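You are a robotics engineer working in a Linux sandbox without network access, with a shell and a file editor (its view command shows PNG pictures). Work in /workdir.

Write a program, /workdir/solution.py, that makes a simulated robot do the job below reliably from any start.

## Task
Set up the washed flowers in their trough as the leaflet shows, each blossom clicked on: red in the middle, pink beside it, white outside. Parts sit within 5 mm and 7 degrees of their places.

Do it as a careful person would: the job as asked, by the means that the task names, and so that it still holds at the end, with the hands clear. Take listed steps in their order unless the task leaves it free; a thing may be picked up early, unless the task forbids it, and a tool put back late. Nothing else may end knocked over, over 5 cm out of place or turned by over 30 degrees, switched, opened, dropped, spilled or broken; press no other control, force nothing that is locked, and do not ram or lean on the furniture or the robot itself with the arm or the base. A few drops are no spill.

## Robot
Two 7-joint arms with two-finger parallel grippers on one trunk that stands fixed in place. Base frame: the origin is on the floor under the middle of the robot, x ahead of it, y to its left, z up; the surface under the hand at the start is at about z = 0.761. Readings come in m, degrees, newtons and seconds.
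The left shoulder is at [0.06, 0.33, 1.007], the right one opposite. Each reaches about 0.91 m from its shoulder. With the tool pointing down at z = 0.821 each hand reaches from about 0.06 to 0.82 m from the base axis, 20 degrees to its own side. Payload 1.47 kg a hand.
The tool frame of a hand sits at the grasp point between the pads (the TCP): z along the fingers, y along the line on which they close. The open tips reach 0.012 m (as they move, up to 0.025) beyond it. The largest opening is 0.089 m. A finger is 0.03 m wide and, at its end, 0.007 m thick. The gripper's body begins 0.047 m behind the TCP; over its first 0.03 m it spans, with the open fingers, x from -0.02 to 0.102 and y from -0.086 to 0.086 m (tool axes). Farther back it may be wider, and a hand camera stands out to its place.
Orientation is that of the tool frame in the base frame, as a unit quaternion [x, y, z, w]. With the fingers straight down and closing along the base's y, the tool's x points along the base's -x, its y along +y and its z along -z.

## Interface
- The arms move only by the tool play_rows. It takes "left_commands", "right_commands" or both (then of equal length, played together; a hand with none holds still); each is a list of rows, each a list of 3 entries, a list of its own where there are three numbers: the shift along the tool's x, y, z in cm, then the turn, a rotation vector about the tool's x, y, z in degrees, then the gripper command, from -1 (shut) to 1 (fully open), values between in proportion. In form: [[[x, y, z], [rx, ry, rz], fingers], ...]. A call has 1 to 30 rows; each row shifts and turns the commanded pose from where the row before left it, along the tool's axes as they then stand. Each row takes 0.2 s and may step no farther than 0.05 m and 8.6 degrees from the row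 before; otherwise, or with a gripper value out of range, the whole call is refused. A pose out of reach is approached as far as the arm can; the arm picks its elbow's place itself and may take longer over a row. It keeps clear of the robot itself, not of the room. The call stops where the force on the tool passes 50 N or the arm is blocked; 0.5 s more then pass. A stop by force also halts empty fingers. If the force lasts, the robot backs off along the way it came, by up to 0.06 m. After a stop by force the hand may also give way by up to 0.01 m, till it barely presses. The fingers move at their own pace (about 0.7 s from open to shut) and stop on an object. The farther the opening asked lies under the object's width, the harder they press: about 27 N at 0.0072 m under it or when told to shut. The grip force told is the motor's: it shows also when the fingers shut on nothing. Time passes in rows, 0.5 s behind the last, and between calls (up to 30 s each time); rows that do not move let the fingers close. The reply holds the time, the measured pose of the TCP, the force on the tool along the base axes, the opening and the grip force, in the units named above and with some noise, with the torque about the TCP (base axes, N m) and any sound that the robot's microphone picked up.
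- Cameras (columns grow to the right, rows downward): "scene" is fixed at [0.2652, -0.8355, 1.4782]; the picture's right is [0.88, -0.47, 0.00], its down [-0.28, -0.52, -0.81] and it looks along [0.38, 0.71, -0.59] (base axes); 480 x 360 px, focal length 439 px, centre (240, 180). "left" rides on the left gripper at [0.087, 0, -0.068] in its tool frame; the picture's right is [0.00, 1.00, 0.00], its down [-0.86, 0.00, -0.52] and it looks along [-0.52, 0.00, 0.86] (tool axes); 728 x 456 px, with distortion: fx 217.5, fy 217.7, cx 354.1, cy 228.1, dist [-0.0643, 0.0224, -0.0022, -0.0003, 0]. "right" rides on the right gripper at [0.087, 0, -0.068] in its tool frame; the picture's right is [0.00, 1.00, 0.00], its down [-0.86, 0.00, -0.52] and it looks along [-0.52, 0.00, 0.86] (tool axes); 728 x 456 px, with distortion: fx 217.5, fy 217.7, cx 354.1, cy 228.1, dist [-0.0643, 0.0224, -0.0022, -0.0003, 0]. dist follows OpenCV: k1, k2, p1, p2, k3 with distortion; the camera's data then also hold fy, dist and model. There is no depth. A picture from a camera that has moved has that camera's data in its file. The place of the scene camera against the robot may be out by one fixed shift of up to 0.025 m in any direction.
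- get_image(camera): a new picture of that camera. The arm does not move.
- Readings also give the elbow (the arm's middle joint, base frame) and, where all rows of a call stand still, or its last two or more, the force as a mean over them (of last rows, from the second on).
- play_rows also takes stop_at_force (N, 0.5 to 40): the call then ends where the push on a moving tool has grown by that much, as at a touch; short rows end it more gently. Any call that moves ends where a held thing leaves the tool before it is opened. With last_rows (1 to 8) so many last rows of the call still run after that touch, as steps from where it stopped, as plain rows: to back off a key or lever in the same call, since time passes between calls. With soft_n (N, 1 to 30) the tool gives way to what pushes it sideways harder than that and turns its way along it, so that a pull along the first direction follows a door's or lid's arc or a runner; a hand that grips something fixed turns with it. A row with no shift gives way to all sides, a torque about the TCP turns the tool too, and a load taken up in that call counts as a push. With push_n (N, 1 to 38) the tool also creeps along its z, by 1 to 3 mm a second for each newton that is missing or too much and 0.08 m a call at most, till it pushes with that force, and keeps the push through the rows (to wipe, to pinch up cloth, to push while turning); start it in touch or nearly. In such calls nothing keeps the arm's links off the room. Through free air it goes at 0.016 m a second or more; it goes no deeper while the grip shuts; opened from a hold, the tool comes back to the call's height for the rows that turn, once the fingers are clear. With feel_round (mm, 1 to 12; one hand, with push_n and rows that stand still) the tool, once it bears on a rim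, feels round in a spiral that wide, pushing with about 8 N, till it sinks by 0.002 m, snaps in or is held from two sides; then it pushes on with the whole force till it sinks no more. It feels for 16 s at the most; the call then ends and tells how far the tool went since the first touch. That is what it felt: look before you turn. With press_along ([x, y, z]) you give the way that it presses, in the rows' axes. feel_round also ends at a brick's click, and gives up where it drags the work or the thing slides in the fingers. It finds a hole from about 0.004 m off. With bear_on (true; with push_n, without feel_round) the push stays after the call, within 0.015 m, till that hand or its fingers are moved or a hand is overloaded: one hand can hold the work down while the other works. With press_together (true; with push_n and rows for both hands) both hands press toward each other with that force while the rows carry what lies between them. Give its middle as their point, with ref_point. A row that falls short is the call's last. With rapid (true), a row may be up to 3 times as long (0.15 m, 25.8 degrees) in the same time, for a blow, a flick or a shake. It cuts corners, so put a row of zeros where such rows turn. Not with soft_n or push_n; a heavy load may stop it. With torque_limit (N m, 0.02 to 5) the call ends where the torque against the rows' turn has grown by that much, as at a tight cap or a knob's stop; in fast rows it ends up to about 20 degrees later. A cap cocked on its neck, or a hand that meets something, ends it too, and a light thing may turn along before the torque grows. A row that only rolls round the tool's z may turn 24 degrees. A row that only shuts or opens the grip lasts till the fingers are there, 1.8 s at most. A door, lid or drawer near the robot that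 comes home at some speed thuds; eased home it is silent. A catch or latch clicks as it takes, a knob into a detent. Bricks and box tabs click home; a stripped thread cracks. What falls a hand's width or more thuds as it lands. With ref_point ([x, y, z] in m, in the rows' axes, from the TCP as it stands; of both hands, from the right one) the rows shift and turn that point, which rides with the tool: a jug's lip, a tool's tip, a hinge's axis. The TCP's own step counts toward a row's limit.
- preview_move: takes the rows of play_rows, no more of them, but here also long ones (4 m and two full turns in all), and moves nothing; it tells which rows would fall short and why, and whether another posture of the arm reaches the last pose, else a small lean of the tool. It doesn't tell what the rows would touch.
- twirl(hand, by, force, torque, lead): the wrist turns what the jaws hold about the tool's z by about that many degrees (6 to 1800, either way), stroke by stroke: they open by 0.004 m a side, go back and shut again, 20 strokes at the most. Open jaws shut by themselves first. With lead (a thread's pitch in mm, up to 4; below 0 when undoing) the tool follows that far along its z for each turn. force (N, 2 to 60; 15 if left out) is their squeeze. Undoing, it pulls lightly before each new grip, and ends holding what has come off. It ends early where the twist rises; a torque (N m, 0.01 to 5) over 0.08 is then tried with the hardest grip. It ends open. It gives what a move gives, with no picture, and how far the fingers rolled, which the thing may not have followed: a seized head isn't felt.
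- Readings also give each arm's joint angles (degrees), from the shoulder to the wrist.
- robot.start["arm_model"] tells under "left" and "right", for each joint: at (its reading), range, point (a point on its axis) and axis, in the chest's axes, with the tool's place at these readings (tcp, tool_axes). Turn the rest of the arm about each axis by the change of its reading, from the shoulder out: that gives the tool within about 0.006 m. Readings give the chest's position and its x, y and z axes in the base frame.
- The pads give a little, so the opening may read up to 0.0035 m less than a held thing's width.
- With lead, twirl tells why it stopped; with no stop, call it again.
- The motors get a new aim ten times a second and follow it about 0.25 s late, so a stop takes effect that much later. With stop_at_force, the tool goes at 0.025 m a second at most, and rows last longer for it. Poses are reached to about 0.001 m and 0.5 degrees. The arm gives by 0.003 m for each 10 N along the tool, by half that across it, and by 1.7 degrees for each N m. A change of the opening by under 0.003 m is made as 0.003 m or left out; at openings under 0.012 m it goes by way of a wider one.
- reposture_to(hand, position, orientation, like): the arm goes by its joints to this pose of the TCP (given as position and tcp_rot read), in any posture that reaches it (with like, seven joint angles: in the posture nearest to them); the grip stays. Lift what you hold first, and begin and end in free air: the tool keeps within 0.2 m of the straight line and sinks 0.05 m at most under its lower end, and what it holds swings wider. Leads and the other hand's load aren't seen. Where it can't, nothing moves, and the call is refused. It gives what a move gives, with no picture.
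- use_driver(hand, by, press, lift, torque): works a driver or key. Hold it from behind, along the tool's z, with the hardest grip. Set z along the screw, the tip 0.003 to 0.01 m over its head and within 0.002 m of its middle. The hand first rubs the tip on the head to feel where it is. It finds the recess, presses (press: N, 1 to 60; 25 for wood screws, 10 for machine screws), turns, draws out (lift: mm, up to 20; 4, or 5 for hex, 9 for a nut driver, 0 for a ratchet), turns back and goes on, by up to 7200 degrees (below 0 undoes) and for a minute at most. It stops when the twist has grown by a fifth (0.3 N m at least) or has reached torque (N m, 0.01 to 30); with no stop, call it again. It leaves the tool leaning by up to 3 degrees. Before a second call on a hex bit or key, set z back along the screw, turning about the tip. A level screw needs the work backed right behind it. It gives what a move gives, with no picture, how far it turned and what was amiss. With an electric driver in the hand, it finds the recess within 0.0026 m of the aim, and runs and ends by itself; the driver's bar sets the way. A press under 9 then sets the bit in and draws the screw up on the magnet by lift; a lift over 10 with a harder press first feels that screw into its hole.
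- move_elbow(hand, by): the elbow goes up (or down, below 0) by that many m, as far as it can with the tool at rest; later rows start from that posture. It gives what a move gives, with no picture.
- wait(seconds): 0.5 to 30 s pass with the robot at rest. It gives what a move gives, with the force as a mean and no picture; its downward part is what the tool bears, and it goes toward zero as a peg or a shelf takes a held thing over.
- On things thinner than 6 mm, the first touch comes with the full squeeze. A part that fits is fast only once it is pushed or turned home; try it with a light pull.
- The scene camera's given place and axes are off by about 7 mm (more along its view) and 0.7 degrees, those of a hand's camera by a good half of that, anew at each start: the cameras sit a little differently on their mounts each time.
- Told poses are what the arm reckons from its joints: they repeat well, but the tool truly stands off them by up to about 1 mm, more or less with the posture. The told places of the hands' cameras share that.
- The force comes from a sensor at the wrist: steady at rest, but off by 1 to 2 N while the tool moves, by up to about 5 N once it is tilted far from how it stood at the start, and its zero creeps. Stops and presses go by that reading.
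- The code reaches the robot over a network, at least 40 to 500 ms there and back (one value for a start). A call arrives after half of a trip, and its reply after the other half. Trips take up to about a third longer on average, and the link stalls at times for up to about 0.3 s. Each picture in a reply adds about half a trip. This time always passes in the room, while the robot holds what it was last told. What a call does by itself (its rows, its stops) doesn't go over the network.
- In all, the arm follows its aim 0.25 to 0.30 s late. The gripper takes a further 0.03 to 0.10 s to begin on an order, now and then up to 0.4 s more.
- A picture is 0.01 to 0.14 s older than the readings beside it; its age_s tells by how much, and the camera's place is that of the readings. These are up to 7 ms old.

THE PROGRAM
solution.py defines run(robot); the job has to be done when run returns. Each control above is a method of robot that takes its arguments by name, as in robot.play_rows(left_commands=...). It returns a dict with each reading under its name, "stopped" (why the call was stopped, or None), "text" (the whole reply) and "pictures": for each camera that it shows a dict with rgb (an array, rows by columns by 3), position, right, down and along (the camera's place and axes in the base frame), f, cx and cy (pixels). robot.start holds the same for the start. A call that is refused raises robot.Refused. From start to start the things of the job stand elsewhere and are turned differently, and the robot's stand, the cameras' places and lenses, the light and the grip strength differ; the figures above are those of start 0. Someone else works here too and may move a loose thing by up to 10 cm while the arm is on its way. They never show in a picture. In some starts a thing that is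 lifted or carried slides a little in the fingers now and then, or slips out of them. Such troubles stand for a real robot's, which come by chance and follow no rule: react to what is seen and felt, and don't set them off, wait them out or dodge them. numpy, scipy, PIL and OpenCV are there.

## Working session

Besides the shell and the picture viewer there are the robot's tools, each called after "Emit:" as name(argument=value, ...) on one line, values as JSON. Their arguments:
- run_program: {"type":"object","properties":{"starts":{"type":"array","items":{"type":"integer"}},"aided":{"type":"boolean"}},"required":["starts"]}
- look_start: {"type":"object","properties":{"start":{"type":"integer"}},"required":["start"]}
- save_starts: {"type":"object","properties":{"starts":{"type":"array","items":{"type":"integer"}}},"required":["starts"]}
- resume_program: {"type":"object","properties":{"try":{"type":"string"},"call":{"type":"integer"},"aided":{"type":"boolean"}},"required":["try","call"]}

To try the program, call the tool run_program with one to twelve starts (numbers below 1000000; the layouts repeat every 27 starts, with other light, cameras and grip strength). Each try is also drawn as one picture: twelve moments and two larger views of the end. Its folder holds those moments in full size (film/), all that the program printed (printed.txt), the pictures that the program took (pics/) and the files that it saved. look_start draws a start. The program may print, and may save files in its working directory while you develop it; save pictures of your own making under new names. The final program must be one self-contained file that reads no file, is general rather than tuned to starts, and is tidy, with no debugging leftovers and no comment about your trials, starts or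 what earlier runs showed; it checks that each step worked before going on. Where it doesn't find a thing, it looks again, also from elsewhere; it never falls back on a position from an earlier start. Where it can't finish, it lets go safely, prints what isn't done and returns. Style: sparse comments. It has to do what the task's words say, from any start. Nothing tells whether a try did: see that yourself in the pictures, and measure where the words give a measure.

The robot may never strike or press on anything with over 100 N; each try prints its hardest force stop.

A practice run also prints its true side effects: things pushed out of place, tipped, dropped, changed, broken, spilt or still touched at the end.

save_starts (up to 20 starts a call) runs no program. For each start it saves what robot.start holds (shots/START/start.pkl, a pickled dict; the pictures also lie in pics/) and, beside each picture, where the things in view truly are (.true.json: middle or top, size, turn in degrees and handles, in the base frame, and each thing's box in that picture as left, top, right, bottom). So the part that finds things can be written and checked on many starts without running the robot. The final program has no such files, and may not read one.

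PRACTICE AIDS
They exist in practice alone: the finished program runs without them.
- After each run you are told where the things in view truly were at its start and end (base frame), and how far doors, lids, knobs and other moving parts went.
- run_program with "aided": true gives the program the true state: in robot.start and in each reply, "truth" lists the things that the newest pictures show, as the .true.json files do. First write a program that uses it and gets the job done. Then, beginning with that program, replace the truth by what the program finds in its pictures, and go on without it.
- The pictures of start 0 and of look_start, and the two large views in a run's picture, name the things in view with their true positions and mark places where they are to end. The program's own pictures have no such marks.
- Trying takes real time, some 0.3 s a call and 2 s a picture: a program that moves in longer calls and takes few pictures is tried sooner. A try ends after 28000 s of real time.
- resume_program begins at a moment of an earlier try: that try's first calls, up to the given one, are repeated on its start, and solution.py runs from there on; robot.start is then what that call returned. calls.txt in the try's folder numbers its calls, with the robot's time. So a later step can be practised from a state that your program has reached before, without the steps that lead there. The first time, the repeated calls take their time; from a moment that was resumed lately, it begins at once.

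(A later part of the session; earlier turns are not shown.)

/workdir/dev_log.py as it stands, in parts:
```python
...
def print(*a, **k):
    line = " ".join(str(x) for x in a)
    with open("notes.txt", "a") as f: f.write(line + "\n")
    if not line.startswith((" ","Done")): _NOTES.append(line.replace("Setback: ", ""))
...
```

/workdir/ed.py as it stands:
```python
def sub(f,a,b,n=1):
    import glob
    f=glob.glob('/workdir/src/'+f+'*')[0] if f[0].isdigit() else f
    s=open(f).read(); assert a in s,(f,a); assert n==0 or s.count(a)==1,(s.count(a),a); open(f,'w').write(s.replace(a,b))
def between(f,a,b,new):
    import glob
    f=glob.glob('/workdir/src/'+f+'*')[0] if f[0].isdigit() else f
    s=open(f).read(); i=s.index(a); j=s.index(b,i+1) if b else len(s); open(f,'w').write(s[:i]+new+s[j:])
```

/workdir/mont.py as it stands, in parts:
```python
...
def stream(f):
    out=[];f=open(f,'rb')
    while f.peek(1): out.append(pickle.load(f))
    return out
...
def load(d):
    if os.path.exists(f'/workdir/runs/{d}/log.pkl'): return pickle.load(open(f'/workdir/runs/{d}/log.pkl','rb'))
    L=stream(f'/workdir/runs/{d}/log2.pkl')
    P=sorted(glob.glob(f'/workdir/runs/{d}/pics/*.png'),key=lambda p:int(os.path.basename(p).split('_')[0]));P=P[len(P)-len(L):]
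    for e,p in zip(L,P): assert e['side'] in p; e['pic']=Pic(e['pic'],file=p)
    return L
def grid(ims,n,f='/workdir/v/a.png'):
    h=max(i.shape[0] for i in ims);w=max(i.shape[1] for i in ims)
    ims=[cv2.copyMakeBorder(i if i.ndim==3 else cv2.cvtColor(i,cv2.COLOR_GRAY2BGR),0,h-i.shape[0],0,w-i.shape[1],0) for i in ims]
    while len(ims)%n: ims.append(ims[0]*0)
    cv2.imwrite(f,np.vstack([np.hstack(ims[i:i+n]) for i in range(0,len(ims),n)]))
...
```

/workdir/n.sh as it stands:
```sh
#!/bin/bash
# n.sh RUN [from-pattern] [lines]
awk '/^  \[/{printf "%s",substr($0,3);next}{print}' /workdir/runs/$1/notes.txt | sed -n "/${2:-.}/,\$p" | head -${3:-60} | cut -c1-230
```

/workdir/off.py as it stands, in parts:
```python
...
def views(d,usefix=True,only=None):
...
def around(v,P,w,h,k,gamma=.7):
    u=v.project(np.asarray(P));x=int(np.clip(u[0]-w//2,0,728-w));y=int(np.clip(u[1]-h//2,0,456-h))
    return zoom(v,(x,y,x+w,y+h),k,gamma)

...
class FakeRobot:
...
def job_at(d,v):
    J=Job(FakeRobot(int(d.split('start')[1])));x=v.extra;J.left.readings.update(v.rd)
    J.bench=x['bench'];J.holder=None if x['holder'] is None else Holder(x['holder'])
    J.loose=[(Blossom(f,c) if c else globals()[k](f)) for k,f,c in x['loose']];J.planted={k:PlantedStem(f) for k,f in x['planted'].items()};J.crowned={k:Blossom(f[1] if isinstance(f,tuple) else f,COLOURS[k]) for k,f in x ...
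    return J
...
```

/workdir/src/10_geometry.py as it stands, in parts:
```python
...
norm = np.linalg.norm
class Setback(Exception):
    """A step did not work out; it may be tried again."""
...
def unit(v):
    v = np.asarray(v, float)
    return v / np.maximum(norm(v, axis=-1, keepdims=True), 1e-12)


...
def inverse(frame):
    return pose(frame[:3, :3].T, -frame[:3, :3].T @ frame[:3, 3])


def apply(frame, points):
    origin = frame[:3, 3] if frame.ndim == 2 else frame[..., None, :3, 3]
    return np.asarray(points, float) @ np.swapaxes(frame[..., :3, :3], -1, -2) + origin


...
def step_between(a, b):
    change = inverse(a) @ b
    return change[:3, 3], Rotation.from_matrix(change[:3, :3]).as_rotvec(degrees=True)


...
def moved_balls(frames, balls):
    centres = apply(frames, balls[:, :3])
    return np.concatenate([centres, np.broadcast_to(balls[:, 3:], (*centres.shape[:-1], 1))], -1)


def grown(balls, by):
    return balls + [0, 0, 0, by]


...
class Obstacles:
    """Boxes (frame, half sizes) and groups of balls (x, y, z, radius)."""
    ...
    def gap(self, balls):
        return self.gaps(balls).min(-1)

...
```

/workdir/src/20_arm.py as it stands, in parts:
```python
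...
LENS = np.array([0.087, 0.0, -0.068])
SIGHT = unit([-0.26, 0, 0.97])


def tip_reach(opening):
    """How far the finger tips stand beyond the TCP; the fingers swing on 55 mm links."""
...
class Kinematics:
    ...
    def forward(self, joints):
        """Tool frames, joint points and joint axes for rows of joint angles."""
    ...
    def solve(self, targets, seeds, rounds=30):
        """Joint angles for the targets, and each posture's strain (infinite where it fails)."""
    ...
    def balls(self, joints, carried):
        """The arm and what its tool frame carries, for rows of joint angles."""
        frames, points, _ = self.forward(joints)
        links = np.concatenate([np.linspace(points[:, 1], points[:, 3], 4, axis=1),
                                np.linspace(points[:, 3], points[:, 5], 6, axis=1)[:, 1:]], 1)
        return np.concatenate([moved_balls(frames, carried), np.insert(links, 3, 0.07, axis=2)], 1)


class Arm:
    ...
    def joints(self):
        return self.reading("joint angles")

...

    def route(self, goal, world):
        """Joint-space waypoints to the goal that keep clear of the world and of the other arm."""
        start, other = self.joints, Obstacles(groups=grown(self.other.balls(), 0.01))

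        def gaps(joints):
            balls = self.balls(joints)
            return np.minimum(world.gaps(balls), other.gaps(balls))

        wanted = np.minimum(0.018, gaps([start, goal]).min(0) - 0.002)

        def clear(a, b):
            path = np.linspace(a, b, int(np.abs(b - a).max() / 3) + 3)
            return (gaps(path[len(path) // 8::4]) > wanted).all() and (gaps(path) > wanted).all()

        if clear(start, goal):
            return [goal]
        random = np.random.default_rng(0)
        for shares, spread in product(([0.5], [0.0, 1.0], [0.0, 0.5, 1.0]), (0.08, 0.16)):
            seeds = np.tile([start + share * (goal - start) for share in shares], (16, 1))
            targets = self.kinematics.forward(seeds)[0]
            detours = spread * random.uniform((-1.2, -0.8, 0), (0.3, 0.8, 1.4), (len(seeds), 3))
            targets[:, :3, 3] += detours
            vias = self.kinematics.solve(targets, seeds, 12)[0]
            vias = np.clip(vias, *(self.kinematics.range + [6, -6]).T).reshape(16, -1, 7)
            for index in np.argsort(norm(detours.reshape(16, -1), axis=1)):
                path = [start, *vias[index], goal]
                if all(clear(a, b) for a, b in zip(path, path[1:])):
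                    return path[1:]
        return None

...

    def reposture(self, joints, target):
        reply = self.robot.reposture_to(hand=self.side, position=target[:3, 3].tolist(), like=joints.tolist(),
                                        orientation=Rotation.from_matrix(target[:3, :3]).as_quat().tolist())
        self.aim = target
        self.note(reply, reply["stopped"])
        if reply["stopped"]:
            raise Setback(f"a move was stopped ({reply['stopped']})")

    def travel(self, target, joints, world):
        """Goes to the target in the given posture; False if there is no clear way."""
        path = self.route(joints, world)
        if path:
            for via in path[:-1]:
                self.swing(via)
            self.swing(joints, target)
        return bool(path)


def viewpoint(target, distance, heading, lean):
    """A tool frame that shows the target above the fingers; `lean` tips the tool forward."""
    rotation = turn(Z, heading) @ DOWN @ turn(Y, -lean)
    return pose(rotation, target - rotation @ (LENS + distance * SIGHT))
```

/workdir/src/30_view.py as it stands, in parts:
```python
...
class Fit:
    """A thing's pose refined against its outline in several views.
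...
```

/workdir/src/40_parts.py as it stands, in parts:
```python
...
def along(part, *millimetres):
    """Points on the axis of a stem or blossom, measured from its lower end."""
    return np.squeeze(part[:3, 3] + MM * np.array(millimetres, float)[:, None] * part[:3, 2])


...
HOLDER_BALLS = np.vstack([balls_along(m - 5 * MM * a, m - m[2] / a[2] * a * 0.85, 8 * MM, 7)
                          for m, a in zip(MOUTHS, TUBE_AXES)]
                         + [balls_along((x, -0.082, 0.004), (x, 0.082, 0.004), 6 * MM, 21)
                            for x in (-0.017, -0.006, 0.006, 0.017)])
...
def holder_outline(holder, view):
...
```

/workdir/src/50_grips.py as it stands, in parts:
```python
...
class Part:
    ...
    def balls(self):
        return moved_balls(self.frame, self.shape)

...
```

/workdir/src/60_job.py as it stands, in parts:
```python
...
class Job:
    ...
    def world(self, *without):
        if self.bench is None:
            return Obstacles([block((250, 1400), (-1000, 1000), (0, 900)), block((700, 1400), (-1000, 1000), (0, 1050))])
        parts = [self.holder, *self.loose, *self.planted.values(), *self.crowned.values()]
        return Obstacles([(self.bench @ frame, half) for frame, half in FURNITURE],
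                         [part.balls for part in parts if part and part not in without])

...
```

```bash
cd /workdir && cat > t4.py <<'E'
from off import *
import os,re
for d in ['012_start2','013_start110','013_start118','013_start119','013_start123','013_start125','013_start114','013_start126']:
    for c in stream(f'runs/{d}/calls.pkl'):
        s=c['state'];a=c['args'];r=c.get('reply')
        if r and a.get('stop_at_force')==4 and any(v[0]=='holder' for v in s['held'].values()):
            h=list(s['held'])[0];R=s['bench'][:3,:3];b=s['readings']
            F=(np.array(r[h+'_contact_force'])-b[h+'_contact_force'])@R;T=(np.array(r[h+'_ft_torque'])-b[h+'_ft_torque'])@R
            print(d[-3:],r['clock'],apply(inverse(s['bench']),r[h+'_position'])*1e3,'F',np.array(r[h+'_contact_force'])@R,'T',np.array(r[h+'_ft_torque'])@R, 'stopped' if r['stopped'] else '')
E
python t4.py
```

```text
rt2 112.7 [ -0.54  -0.37 121.11] F [-0.17  0.81 -0.9 ] T [-0.05 -0.07 -0.01] stopped
rt2 114.3 [ -0.92   0.24 119.51] F [-0.22  2.21 -0.2 ] T [-0.04 -0.03  0.02] stopped
rt2 128.4 [-1.16 -1.05 86.81] F [-0.18  0.51 -0.3 ] T [ 0.02 -0.12 -0.02] 
110 132.7 [ -1.63  -1.27 103.99] F [0.33 0.89 0.3 ] T [-0.06 -0.03  0.02] stopped
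110 134.3 [ -1.63  -1.27 103.99] F [0.11 0.4  0.3 ] T [-0.04 -0.01  0.01] stopped
110 161.7 [  3.01  -5.84 121.29] F [ 0.47 -0.72  0.4 ] T [0.1  0.04 0.01] stopped
110 163.1 [  2.41  -5.82 122.09] F [ 0.38 -0.61  0.5 ] T [0.03 0.05 0.01] stopped
110 178.9 [ -1.36  -4.88 119.79] F [ 0.35  1.29 -0.8 ] T [ 0.16  0.   -0.02] stopped
110 180.6 [ -0.67  -5.01 118.79] F [-0.4   0.01  0.2 ] T [-0.01 -0.06  0.01] stopped
110 198.4 [-134.37  -66.2    78.89] F [ 0.05 -1.5   0.4 ] T [ 0.13 -0.01 -0.01] 
110 313.5 [  0.78  -0.86 121.89] F [-0.24  1.71 -1.1 ] T [ 0.12 -0.02  0.03] stopped
110 315.2 [  1.09  -0.67 121.19] F [-0.33  1.91 -0.5 ] T [ 0.15  0.   -0.  ] stopped
110 332.9 [ -1.59  -2.87 105.59] F [0.22 0.59 0.8 ] T [-0.02 -0.03  0.02] stopped
110 334.5 [ -1.39  -2.98 105.59] F [-0.09  0.3   0.2 ] T [-0.05 -0.06  0.02] stopped
110 365.0 [-0.58 -5.31 86.09] F [-0.05 -1.3   1.9 ] T [ 0.2  -0.01  0.03] 
118 124.8 [ -0.18  -3.99 105.39] F [0.29 0.31 1.2 ] T [-0.07  0.09 -0.01] stopped
118 126.3 [ -0.66  -4.4  105.49] F [0.39 0.31 0.6 ] T [0.08 0.06 0.03] stopped
118 144.7 [-0.45 -7.4  84.69] F [ 0.5  -0.08  0.3 ] T [ 0.02 -0.04  0.09] stopped
119 184.2 [ -0.73   5.66 126.02] F [ 0.49 -0.15  0.2 ] T [-0.03 -0.01  0.03] stopped
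119 185.9 [ -0.44   5.53 125.92] F [ 0.29 -0.13  0.2 ] T [-0.04 -0.01  0.03] stopped
119 229.8 [ -0.51   5.84 123.52] F [ 0.8   0.92 -0.5 ] T [ 0.03 -0.03  0.07] stopped
119 231.5 [ -0.48   6.13 123.02] F [0.26 1.48 0.3 ] T [ 0.   -0.09  0.08] stopped
119 266.8 [  0.24   4.35 125.72] F [-0.22 -0.18 -0.1 ] T [ 0.01 -0.01  0.03] stopped
119 268.6 [  0.02   5.18 125.52] F [ 0.41  0.06 -0.1 ] T [-0.07  0.02  0.02] stopped
119 286.7 [-109.65  -53.89   83.62] F [-0.08  0.21  0.3 ] T [ 0.08 -0.02  0.01] stopped
119 411.8 [ -2.75   7.48 126.12] F [0.03 0.3  0.6 ] T [-0.06  0.05  0.07] stopped
119 413.7 [ -2.62   7.77 126.02] F [ 0.3  -0.03  0.2 ] T [ 0.01 -0.02  0.03] stopped
119 425.2 [ -1.62   1.93 126.02] F [-0.07  0.31  0.5 ] T [-0.06 -0.    0.06] stopped
119 427.1 [ -1.71   2.04 126.12] F [-0.09  0.11  0.3 ] T [-0.06 -0.    0.05] stopped
119 445.9 [ -0.72   4.75 123.72] F [ 0.21  1.08 -0.5 ] T [ 0.06 -0.09  0.04] stopped
119 447.8 [ -0.9    4.97 122.72] F [ 0.83  1.22 -1.  ] T [ 0.08 -0.05  0.05] stopped
119 461.6 [-134.76  -26.82   85.52] F [ 0.01  0.1  -1.  ] T [0. 0. 0.] stopped
119 616.3 [-4.03  1.98 86.72] F [ 0.42  1.16 -0.2 ] T [-0.02 -0.03  0.02] stopped
123 107.1 [ -0.81  -1.36 122.64] F [-0.33 -1.42 -0.3 ] T [-0.19  0.   -0.01] stopped
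123 108.7 [ -0.19  -1.63 121.94] F [-0.1  -2.01 -0.2 ] T [-0.16 -0.05 -0.05] stopped
123 118.0 [ -0.24  -0.63 123.14] F [-0.16 -0.91 -0.2 ] T [-0.13 -0.04 -0.03] stopped
123 119.2 [ -0.4    0.57 122.24] F [-0.21  0.19 -0.5 ] T [-0.07 -0.04 -0.01] stopped
123 132.8 [-1.4  -1.58 86.84] F [-0.24  0.79  1.5 ] T [-0.09 -0.   -0.03] 
125 151.2 [ -1.61   0.7  120.69] F [ 0.41  1.8  -0.6 ] T [ 0.18  0.1  -0.02] stopped
125 153.3 [ -1.01   1.6  118.89] F [ 0.31  1.6  -0.6 ] T [0.15 0.11 0.02] stopped
125 168.8 [ -1.42  -0.4  119.79] F [ 0.51  2.5  -1.3 ] T [ 0.19 -0.07 -0.02] stopped
125 170.9 [ -1.51   0.6  117.59] F [ 0.41  2.2  -1.3 ] T [ 0.2  -0.01 -0.01] stopped
125 186.7 [ -1.24  -6.1  115.89] F [ 1.5  -0.91 -1.8 ] T [ 0.12 -0.08  0.08] stopped
125 190.2 [ -1.03  -2.7  105.49] F [0.6 0.3 0.2] T [-0.01 -0.09  0.02] stopped
125 210.4 [-86.25 -30.34  95.29] F [-0.  -0.3 -2. ] T [ 0.06  0.02 -0.  ] stopped
125 338.4 [  0.08  -0.8  122.09] F [-0.4  0.6 -0.6] T [ 0.01 -0.06 -0.01] stopped
125 339.9 [  0.28  -0.71 121.79] F [-0.9  1.  -0.5] T [ 0.01 -0.   -0.03] stopped
125 356.2 [ -2.42  -0.29 120.59] F [ 0.11  1.5  -0.8 ] T [ 0.1  -0.   -0.02] stopped
125 357.8 [ -2.02  -0.5  120.99] F [ 0.21  2.6  -0.4 ] T [ 0.11 -0.04 -0.02] stopped
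125 373.5 [ -2.22  -1.59 121.99] F [ 0.11  1.3  -0.7 ] T [ 0.04 -0.05 -0.01] stopped
125 375.1 [ -1.72  -1.8  122.09] F [ 0.1  1.  -0.3] T [ 0.03 -0.02 -0.  ] stopped
125 398.2 [-110.    -90.03   82.49] F [-0.1 -1.   1.3] T [ 0.09 -0.02 -0.  ] 
125 532.5 [-1.01  0.7  87.99] F [-1.6  -0.59 -1.2 ] T [ 0.07  0.12 -0.1 ] stopped
114 127.6 [-0.56  0.45 86.09] F [-0.94  0.96  2.7 ] T [-0.11  0.03 -0.01] 
126 122.3 [ 0.22 -3.66 87.08] F [ 0.36 -0.44  0.4 ] T [ 0.03 -0.02 -0.04] stopped
```

```bash
cd /workdir && cat t2.py fv.py mont.py; python t2.py 013_start119
```

```text
from off import *
def pixpairs(views):
    sift,F,pairs=cv2.SIFT_create(1500,contrastThreshold=0.012),[],[]
    for v in views:
        p,m=sift.detectAndCompute(v.rgb.mean(2).astype(np.uint8),cv2.erode(np.uint8(v.clear>0),np.ones((15,15))))
        F.append((v,np.array([q.pt for q in p])-.25,m))
    for (f,a,ma),(s,b,mb) in combinations(F,2):
        M=[(m.queryIdx,m.trainIdx) for m,r in cv2.BFMatcher().knnMatch(ma,mb,k=2) if m.distance<.75*r.distance]
        if len(M)>10 and norm(f.position-s.position)>.03:
            i,j=np.transpose(M);pairs.append((f,a[i],s,b[j]))
    return pairs
for d in sys.argv[1:]:
  V=views(d)
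  for side in('left','right'):
    W=[v for v in V if v.arm.side==side];arm=W[0].arm;base=arm.lens_fix
    T=[v for v in W if 'overlook' in v.tag];P=[v for v in W if 'peer' in v.tag]
    pairs=pixpairs(T[:14]+P[:16]);v0=W[0]
    A=np.vstack([p[1] for p in pairs]);B=np.vstack([p[3] for p in pairs]);TA=np.vstack([[p[0].told]*len(p[1]) for p in pairs]);TB=np.vstack([[p[2].told]*len(p[1]) for p in pairs])
    f0,c0,d0=v0.focal.copy(),v0.centre.copy(),v0.distortion.copy()
    def m(x):
        x=np.r_[x,np.zeros(10)]
        v0.focal=f0*(1+x[6]/100);v0.centre=c0+x[7:9];v0.distortion=d0+[x[9]/100,0,0,0,0]
        fix=nudged(np.eye(4),x[:6]);one,two=TA@fix,TB@fix
        a=np.einsum('nij,nj->ni',one[:,:3,:3],v0.bearings(A));b=np.einsum('nij,nj->ni',two[:,:3,:3],v0.bearings(B));bs=unit(two[:,:3,3]-one[:,:3,3])
        return 217*(np.cross(bs,a)*b).sum(1)/np.hypot(norm(np.cross(bs,a),axis=1),norm(np.cross(bs,b),axis=1))
    x0=np.r_[step_between(np.eye(4),base)]*[1e3,1e3,1e3,1,1,1];print(d,side,'used',x0,f0,c0,d0*100,(abs(m(x0))<1).sum())
    for n in(6,10):
        x=np.r_[x0,np.zeros(n-6)]
        for gate,scale in((10,3),(5,1.5),(2,.5)):
            near=abs(m(x))<gate;r=least_squares(lambda t:m(t)[near],x,loss='cauchy',f_scale=scale,diff_step=None,x_scale=1);x=r.x
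        print('   ',x,(abs(m(x))<1).sum(),len(near),'med',np.median(abs(m(x)[near])).round(2))
    print('  sd',np.sqrt(np.diag(np.linalg.inv(r.jac.T@r.jac)))*.4)
from off import *
# fv.py RUN fit[,fit] fit[,fit] ...
d=sys.argv[1];F=pickle.load(open(f'runs/{d}/fits.pkl','rb'));G=[[F[int(i)] for i in a.split(',')] for a in sys.argv[2:]]
V=views(d,only={i for g in G for f in g for i in f['views']});ims=[]
O=dict(socket=(socket_outline,8,.04),pin=(pin_outline,160,.04),foot=(partial(foot_outline,top=45),10,.06),holder=(holder_outline,40,.11),stem=(stem_outline,80,.11),planted=(planted_outline,100,.08),trough=(trough_outline,40,.12))
for g in G:
    for i in g[0]['views']:
        v=V[i];o,h,r=O[g[0]['name']];c=along(g[0]['frame'],h);w=int(min(440,2*r*230/max(.05,apply(inverse(v.frame),c)[2])))
        im,dr=around(v,c,w,w,300/w)
        for f,col in zip(g,[(0,0,255),(255,255,0)]):
            e=O[f['name']][0](f['frame'],v)
            if len(e): dr(e[:,0],col)
        ims.append(lab(im,f"{i}{v.arm.side[0]} "+''.join('o' if i in f['good'] else 'x' for f in g)))
grid(ims,min(5,len(ims)))
import cv2,numpy as np,pickle,sys,glob
import os
def stream(f):
    out=[];f=open(f,'rb')
    while f.peek(1): out.append(pickle.load(f))
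    return out
class Pic(dict):
    def __missing__(s,k): return cv2.imread(s['file'])[...,::-1]
def load(d):
    if os.path.exists(f'/workdir/runs/{d}/log.pkl'): return pickle.load(open(f'/workdir/runs/{d}/log.pkl','rb'))
    L=stream(f'/workdir/runs/{d}/log2.pkl')
    P=sorted(glob.glob(f'/workdir/runs/{d}/pics/*.png'),key=lambda p:int(os.path.basename(p).split('_')[0]));P=P[len(P)-len(L):]
    for e,p in zip(L,P): assert e['side'] in p; e['pic']=Pic(e['pic'],file=p)
    return L
def grid(ims,n,f='/workdir/v/a.png'):
    h=max(i.shape[0] for i in ims);w=max(i.shape[1] for i in ims)
    ims=[cv2.copyMakeBorder(i if i.ndim==3 else cv2.cvtColor(i,cv2.COLOR_GRAY2BGR),0,h-i.shape[0],0,w-i.shape[1],0) for i in ims]
    while len(ims)%n: ims.append(ims[0]*0)
    cv2.imwrite(f,np.vstack([np.hstack(ims[i:i+n]) for i in range(0,len(ims),n)]))
def lab(im,t):
    im=np.ascontiguousarray(im);cv2.putText(im,str(t),(4,16),0,.55,(0,0,0),3);cv2.putText(im,str(t),(4,16),0,.55,(0,255,255),1);return im
if __name__=='__main__':
    L=load(sys.argv[1]);idx=[int(x) for x in sys.argv[2:]]
    grid([lab(L[i]['pic']['rgb'][:380,:,::-1],f"{i} {L[i]['side']} {L[i]['tag'][0]}") for i in idx],2 if len(idx)<=6 else 3)
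013_start119 left used [-0.61  2.37 -0.59 -0.35  0.27 -0.05] [217.5 217.7] [353.6 227.6] [-6.43  2.24 -0.22 -0.03  0.  ] 5768
    [-0.75  2.77 -0.59 -0.25  0.3  -0.08] 5762 18311 med 0.21
    [-0.57  2.96 -1.32 -0.29  0.3  -0.09  0.15  0.13  0.28  0.14] 5766 18311 med 0.21
  sd [0.06 0.11 0.18 0.03 0.02 0.01 0.05 0.09 0.13 0.03]
013_start119 right used [-4.2  -1.89 -5.33  0.07 -0.08  0.08] [217.5 217.7] [353.6 227.6] [-6.43  2.24 -0.22 -0.03  0.  ] 5552
    [-4.49 -1.49 -4.68  0.12  0.01  0.02] 5569 18379 med 0.26
    [-4.77 -0.93 -8.4   0.14  0.    0.02  0.77 -0.19  0.16  0.42] 5567 18379 med 0.26
  sd [0.05 0.07 0.2  0.03 0.02 0.01 0.06 0.08 0.14 0.04]
```

```bash
cd /workdir && python fv.py 013_start119 16,17 24,25
```

```text
(no output)
```

View /workdir/v/a.png

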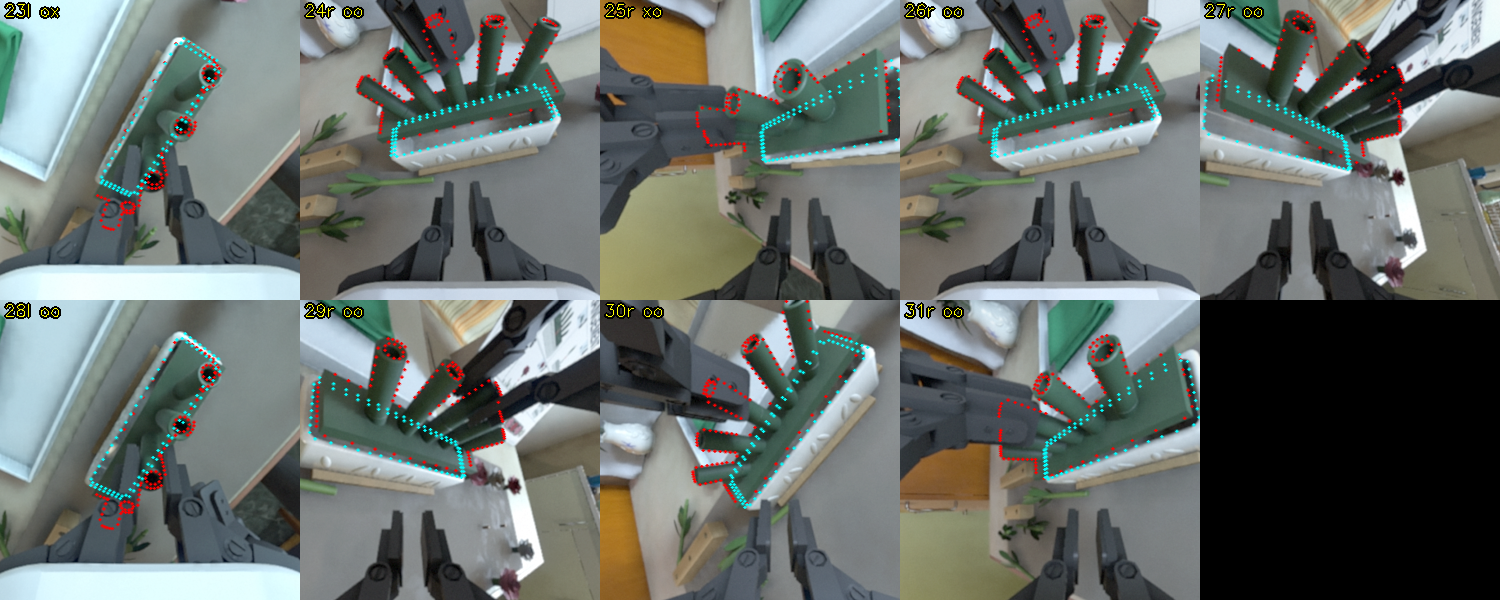

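```bash
cd /workdir && cat > t5.py <<'E'
from off import *
d='013_start119';F=pickle.load(open(f'runs/{d}/fits.pkl','rb'));V=views(d,only=range(20,32))
f=F[24];B=V[31].extra['bench'];ims=[]
print([t for t in V[31].truth if 'holder' in t['name'] or 'trough' in t['name']])
def e(a,b): return np.r_[step_between(a,b)]*[1e3,1e3,1e3,1,1,1]
print('fit',e(B,f['frame']),'centre',along(f['frame'],38)*1e3)
for S in([29,30,31],[29,30],[30,31],[29,31],[28,29],[28,30],[28,31]):
    g=Fit(f['frame'],holder_outline,[V[i] for i in S],'dark',[4]*6,.06);print(S,e(B,g.frame),g.support,along(g.frame,38)*1e3)
    g=Fit(B,trough_outline,[V[i] for i in S],'light',[3,3,3,0,0,1],.045,Obstacles(groups=[moved_balls(g.frame,HOLDER_BALLS)]));print('    trough',e(B,g.frame),g.support,along(g.frame,22.5)*1e3)
for i in(29,31):
    v=V[i];im,dr=around(v,along(f['frame'],30),400,380,2);dr(holder_outline(f['frame'],v)[:,0]);ims.append(im)
grid(ims,2)
E
python t5.py
```

```text
[{'name': 'stem holder', 'centre': [0.703, 0.062, 0.85], 'size': [0.172, 0.042, 0.076], 'yaw': 97.0, 'tilt': 3, 'foot_top_z': [0.811, 0.89]}, {'name': 'flower trough', 'centre': [0.704, 0.062, 0.783], 'size': [0.186, 0.056, 0.045], 'yaw': -84.0, 'tilt': 0, 'foot_top_z': [0.76, 0.805]}]
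fit [-0.73  0.73 53.27  0.85 -0.18  1.77] centre [704.77  61.02 850.85]
[29, 30, 31] [-0.69  0.01 53.1   0.34 -0.19  1.26] 0.47075208913649025 [704.82  60.64 850.68]
    trough [-0.43  0.37  0.78 -0.   -0.    0.14] 0.8461538461538461 [705.15  61.28 782.85]
[29, 30] [-0.84 -1.07 53.42 -0.72  0.06  0.25] 0.48 [704.88  60.28 850.99]
    trough [-0.18  0.22  0.31 -0.   -0.    0.14] 0.8823529411764706 [705.41  61.15 782.39]
[30, 31] [-1.29 -0.32 53.46  0.29 -0.2   1.43] 0.4959016393442623 [704.26  60.29 851.04]
    trough [-0.14 -1.08  0.18 -0.    0.    0.01] 0.8163265306122449 [705.59  59.86 782.26]
[29, 31] [-0.61  0.9  53.19  0.67  0.13  1.56] 0.48 [705.06  61.35 850.76]
    trough [-0.78  0.59  1.89 -0.    0.   -0.03] 0.8928571428571429 [704.78  61.45 783.97]
[28, 29] [-0.75  1.32 53.35  0.52  0.16  1.42] 0.4973544973544973 [704.88  61.85 850.92]
    trough [-0.33  0.38  0.76  0.   -0.    0.13] 0.8135593220338984 [705.25  61.3  782.84]
[28, 30] [-0.94  0.78 53.42  1.26 -0.66  2.25] 0.4326923076923077 [704.27  60.75 850.99]
    trough [-0.41  0.41  0.65 -0.   -0.    0.05] 0.7169811320754716 [705.17  61.31 782.73]
[28, 31] [-0.82  0.98 52.97  0.57  0.26  1.83] 0.453551912568306 [704.92  61.48 850.54]
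    trough [-0.38  0.7   1.47  0.   -0.   -0.21] 0.7758620689655172 [705.17  61.6  783.54]
```

View /workdir/v/a.png

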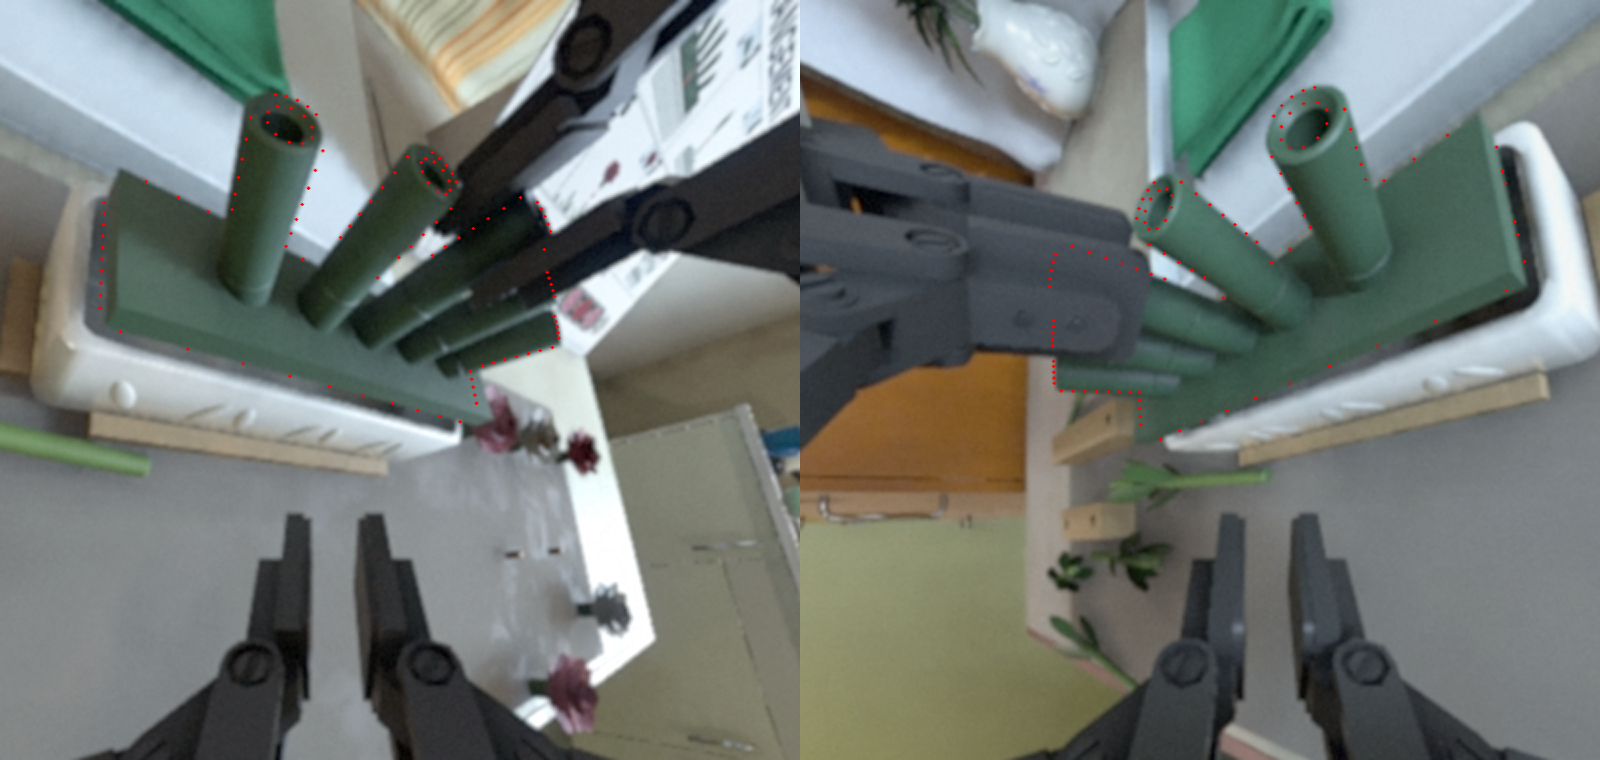

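```bash
cd /workdir && cat > t6.py <<'E'
from off import *
import os
rows=[]
for d in sorted(os.listdir('runs')):
    if not d.startswith('013'): continue
    J=Job(FakeRobot(int(d.split('start')[1])))
    for c in stream(f'runs/{d}/calls.pkl'):
        if c['name']!='reposture_to': continue
        J.left.readings.update(c['state']['readings']);a=getattr(J,c['args']['hand'])
        end=c['reply'][a.side+'_joint angles'] if 'reply' in c else c['args']['like']
        A=a.balls(np.linspace(a.joints,end,15));Bb=a.other.balls()[0]
        G=(norm(A[:,:,None,:3]-Bb[:,:3],axis=-1)-A[:,:,None,3]-Bb[:,3]).min(0)*1e3
        rows.append((d[-3:],c['state']['call'],a.side[0],'reply' in c,np.abs(a.joints-end).max(),G[:-9,:-9].min(),min(G[:-9,-9:].min(),G[-9:,:-9].min()),G[-9:,-9:].min(),np.unravel_index(G.argmin(),G.shape),c.get('refused','')[:150]))
ok=[r for r in rows if r[3]];no=[r for r in rows if not r[3]];print(len(ok),len(no))
for k in(5,6,7): print(k,np.sort([r[k] for r in ok])[:25].round())
from collections import Counter
print(Counter(r[-1] for r in no))
for r in no: print(r[:3],np.round(r[4:8]),[int(i) for i in r[8]])
E
python t6.py
```

```text
2538 25
5 [ 6. 24. 24. 24. 25. 26. 26. 27. 27. 27. 28. 28. 28. 28. 28. 28. 29. 29. 29. 29. 29. 29. 29. 29. 29.]
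6 [23. 23. 25. 26. 29. 30. 32. 34. 34. 34. 34. 35. 36. 37. 37. 37. 37. 38. 38. 39. 39. 40. 41. 42. 42.]
7 [22. 27. 27. 28. 28. 29. 30. 30. 31. 31. 34. 34. 36. 39. 39. 42. 42. 42. 42. 44. 45. 45. 46. 48. 49.]
Counter({'it found no way there; nothing moved': 25})
('110', 472, 'l') [231. 102. 116. 149.] [68, 48]
('112', 220, 'l') [ 96. 370. 372. 443.] [65, 24]
('112', 220, 'l') [ 48. 441. 424. 477.] [80, 24]
('120', 484, 'l') [203. 326.  29.  25.] [80, 73]
('120', 484, 'l') [101. 326.  36.  29.] [80, 73]
('120', 484, 'l') [ 51. 326.  42.  32.] [80, 73]
('120', 485, 'l') [ 25. 356.  42.  32.] [80, 73]
('120', 485, 'l') [ 13. 357.  43.  33.] [80, 73]
('120', 485, 'l') [  6. 359.  44.  33.] [80, 73]
('120', 485, 'r') [ 66. 226.  45.  34.] [73, 80]
('120', 486, 'r') [ 33. 226.  45.  60.] [72, 65]
('120', 487, 'r') [ 16. 227.  45.  60.] [72, 65]
('120', 488, 'r') [  9. 226.  44.  60.] [72, 65]
('120', 488, 'r') [  4. 236.  44.  60.] [72, 65]
('120', 489, 'r') [  4. 237.  45.  60.] [72, 65]
('120', 489, 'r') [  6. 227.  45.  60.] [72, 65]
('120', 490, 'r') [  5. 227.  45.  61.] [72, 65]
('120', 491, 'r') [  5. 227.  45.  60.] [72, 65]
('120', 492, 'r') [  5. 227.  45.  60.] [72, 65]
('120', 493, 'r') [  4. 227.  45.  60.] [72, 65]
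('120', 494, 'r') [  4. 227.  45.  60.] [72, 65]
('123', 116, 'l') [118. 232. 248. 318.] [65, 69]
('123', 270, 'l') [107.  77. 103. 191.] [65, 69]
('123', 367, 'r') [217. 472. 493. 480.] [68, 68]
('126', 88, 'l') [157. 444. 440. 482.] [80, 69]
```

```bash
cd /workdir && cat > /tmp/e.py <<'E'
from ed import *
sub('20','''        return np.concatenate([moved_balls(frames, carried), np.insert(links, 3, 0.07, axis=2)], 1)''',
'''        return np.concatenate([moved_balls(frames, carried), np.insert(links, 3, LINK_RADII, axis=2)], 1)''')
sub('20','''SIGHT = unit([-0.26, 0, 0.97])
''','''SIGHT = unit([-0.26, 0, 0.97])
LINK_RADII = [0.115, 0.095] + [0.072] * 7
ELBOW_DRIFTS = np.outer((-14, 14), (1, 0, -1, 0, 0, 0, 0))
''')
between('20','    def route(self','    def reposture(','''    def path_test(self, goal, world, margin, balls=slice(None)):
        """A test of whether a joint-space leg keeps clear of the world and of the other arm.

        A ball that is closer than the margin here or at the goal may stay that close."""
        other = Obstacles(groups=grown(self.other.balls(), 0.01))

        def gaps(joints):
            tested = self.balls(joints)[:, balls]
            return np.minimum(world.gaps(tested), other.gaps(tested))

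        wanted = np.minimum(margin, gaps([self.joints, goal]).min(0) - 0.002)

        def clear(a, b):
            path = np.linspace(a, b, int(np.abs(b - a).max() / 3) + 3)
            return (gaps(path[len(path) // 8::4]) > wanted).all() and (gaps(path) > wanted).all()

        return clear

    def route(self, goal, clear):
        """Joint-space waypoints from here to the goal, or None."""
        start, random = self.joints, np.random.default_rng(0)
        if clear(start, goal):
            return [start, goal]
        for shares, spread in product(([0.5], [0.0, 1.0], [0.0, 0.5, 1.0]), (0.08, 0.16)):
            seeds = np.tile([start + share * (goal - start) for share in shares], (16, 1))
            targets = self.kinematics.forward(seeds)[0]
            detours = spread * random.uniform((-1.2, -0.8, 0), (0.3, 0.8, 1.4), (len(seeds), 3))
            targets[:, :3, 3] += detours
            vias = self.kinematics.solve(targets, seeds, 12)[0]
            vias = np.clip(vias, *(self.kinematics.range + [6, -6]).T).reshape(16, -1, 7)
            for index in np.argsort(norm(detours.reshape(16, -1), axis=1)):
                path = [start, *vias[index], goal]
                if all(clear(a, b) for a, b in zip(path, path[1:])):
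                    return path
        return None

    def swing(self, start, end, clear, target=None, halvings=5):
        """Follows a leg in pieces that are nearly straight and stay clear even if the arm picks another elbow place."""
        frames = self.kinematics.forward(np.linspace(self.joints, end, 9))[0]
        bulge = frames[:, :3, 3] - np.linspace(frames[0, :3, 3], frames[-1, :3, 3], 9)
        target = frames[-1] if target is None else target
        ends = [end, *self.kinematics.solve([target] * 2, end + ELBOW_DRIFTS, 8)[0]]
        straight = norm(bulge, axis=1).max() < 0.1 and bulge[:, 2].min() > -0.03
        if not halvings or straight and all(clear(self.joints, joints) for joints in ends):
            try:
                return self.reposture(end, target)
            except self.robot.Refused as refusal:
                if not halvings:
                    raise Setback(f"a move was refused ({refusal})")
        self.swing(start, (start + end) / 2, clear, None, halvings - 1)
        self.swing((start + end) / 2, end, clear, target, halvings - 1)

''')
between('20','        path = self.route(joints, world)','def viewpoint','''        path = self.route(joints, self.path_test(joints, world, 0.018))
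        if path:
            clear = self.path_test(joints, world, 0.011, slice(-len(LINK_RADII)))
            for start, end in zip(path, path[1:]):
                self.swing(start, end, clear, target if end is joints else None)
        return bool(path)


''')
E
python /tmp/e.py 2>&1 || PYTHONPATH=. python /tmp/e.py; grep -n "def swing" -A3 src/20_arm.py | head; ./n.sh 013_start120 . 2000 | grep -n -B6 -A3 "was stopped" | cut -c1-200 | head -40
```

```text
249:    def swing(self, start, end, clear, target=None, halvings=5):
250-        """Follows a leg in pieces that are nearly straight and stay clear even if the arm picks another elbow place."""
251-        frames = self.kinematics.forward(np.linspace(self.joints, end, 9))[0]
252-        bulge = frames[:, :3, 3] - np.linspace(frames[0, :3, 3], frames[-1, :3, 3], 9)
96-[95l 652][96l 654][97l 657][98l 659][99l 661][100l 667][101l 669][102r 682][103r 685][104r 689][105r 691][106r 696][107r 699][108r 702][109r 704]  stock s0 p4 r4 p3 w3 w2
97-  choose stem [-147.6 -24.1 4.2 -126.2 133.6 21.3] right  [3.8 1.8 0.6] call 360
98-[110r 714][111r 717]  fit63 stem [-0.4 -0.5 -0.6 0.2 0.1 -0.0] 0.69 110,111
99-[112r 724]  fit64 stem [0.5 0.7 1.4 -0.5 0.0 -0.0] 0.96 112
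100-  took right stem 0.0082 tilt 74 tip [4.8 0.0 53.6] call 372
101-[113r 737]  stop l 743.0 the force on the tool passed its limit at 111 N (the readings are from after the stop)  0.016
102:Setback: a move was stopped (stopped (left hand): the force on the tool passed its limit at 111 N (the readings are from after the stop); the commanded pose is now the measured one).
103-  stop r 751.1 touch  0.0082
104-[114l 767][115l 772][116l 774][117l 777][118l 779][119l 786][120l 788][121r 800][122r 803][123r 807][124r 810][125r 816][126r 818][127r 822][128r 825]  stock s1 p3 r5 p2 w2 w3
105-  choose stem [-109.1 -89.6 4.6 -107.4 69.5 21.7] right  [3.5 1.4 0.6] call 421
```

```bash
cd /workdir && cat > t7.py <<'E'
from off import *
import os
rng=np.random.default_rng(1);out=[]
for d in ['013_start120','013_start122','013_start110']:
    C=stream(f'runs/{d}/calls.pkl');i=0
    while i<len(C):
        c=C[i]
        if c['name']!='reposture_to' or c['state']['bench'] is None: i+=1;continue
        j=i
        while j+1<len(C) and C[j+1]['name']=='reposture_to' and C[j+1]['args']['hand']==c['args']['hand']: j+=1
        class E: extra=c['state'];rd=c['state']['readings']
        J=job_at(d,E);a=getattr(J,c['args']['hand']);goal=np.array(C[j]['args']['like']);W=J.world();mins=[]
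        def rep(joints,target):
            k=26 if abs(joints[1])<15 else 8
            end=a.kinematics.solve([target],[joints+rng.choice([-1,1])*k*np.array([1,0,-1,0,0,0,0])],15)[0][0]
            mins.append(W.gap(a.balls(np.linspace(a.joints,end,30))[:,:-9]).min());a.readings[a.side+'_joint angles']=end
        a.reposture=rep;e=W.gap(a.balls([a.joints,goal])[:,:-9]).min();t=time.process_time()
        ok=a.travel(a.kinematics.forward(goal)[0][0],goal,W)
        if ok: out.append((j-i+1,len(mins),min(mins)*1e3,e*1e3,time.process_time()-t))
        else: print('no way',d,i)
        i=j+1
out=np.array(out);print(len(out),out.mean(0),out.max(0));print(out[np.argsort(out[:,2]-np.minimum(out[:,3],18))[:8]])
E
python t7.py
```

```text
no way 013_start110 549
487 [ 1.54  1.49 53.79 58.22  0.12] [ 22.    10.   200.   200.     1.28]
[[ 2.    2.    6.65 12.5   0.17]
 [ 2.    2.   15.38 31.69  0.11]
 [ 2.   10.    9.72 11.98  0.45]
 [ 3.    2.   15.74 24.98  0.27]
 [ 1.    1.   16.16 31.38  0.06]
 [ 2.    2.   16.39 23.06  0.14]
 [ 2.    2.   11.16 12.49  0.16]
 [ 2.    2.   16.44 17.77  0.24]]
```

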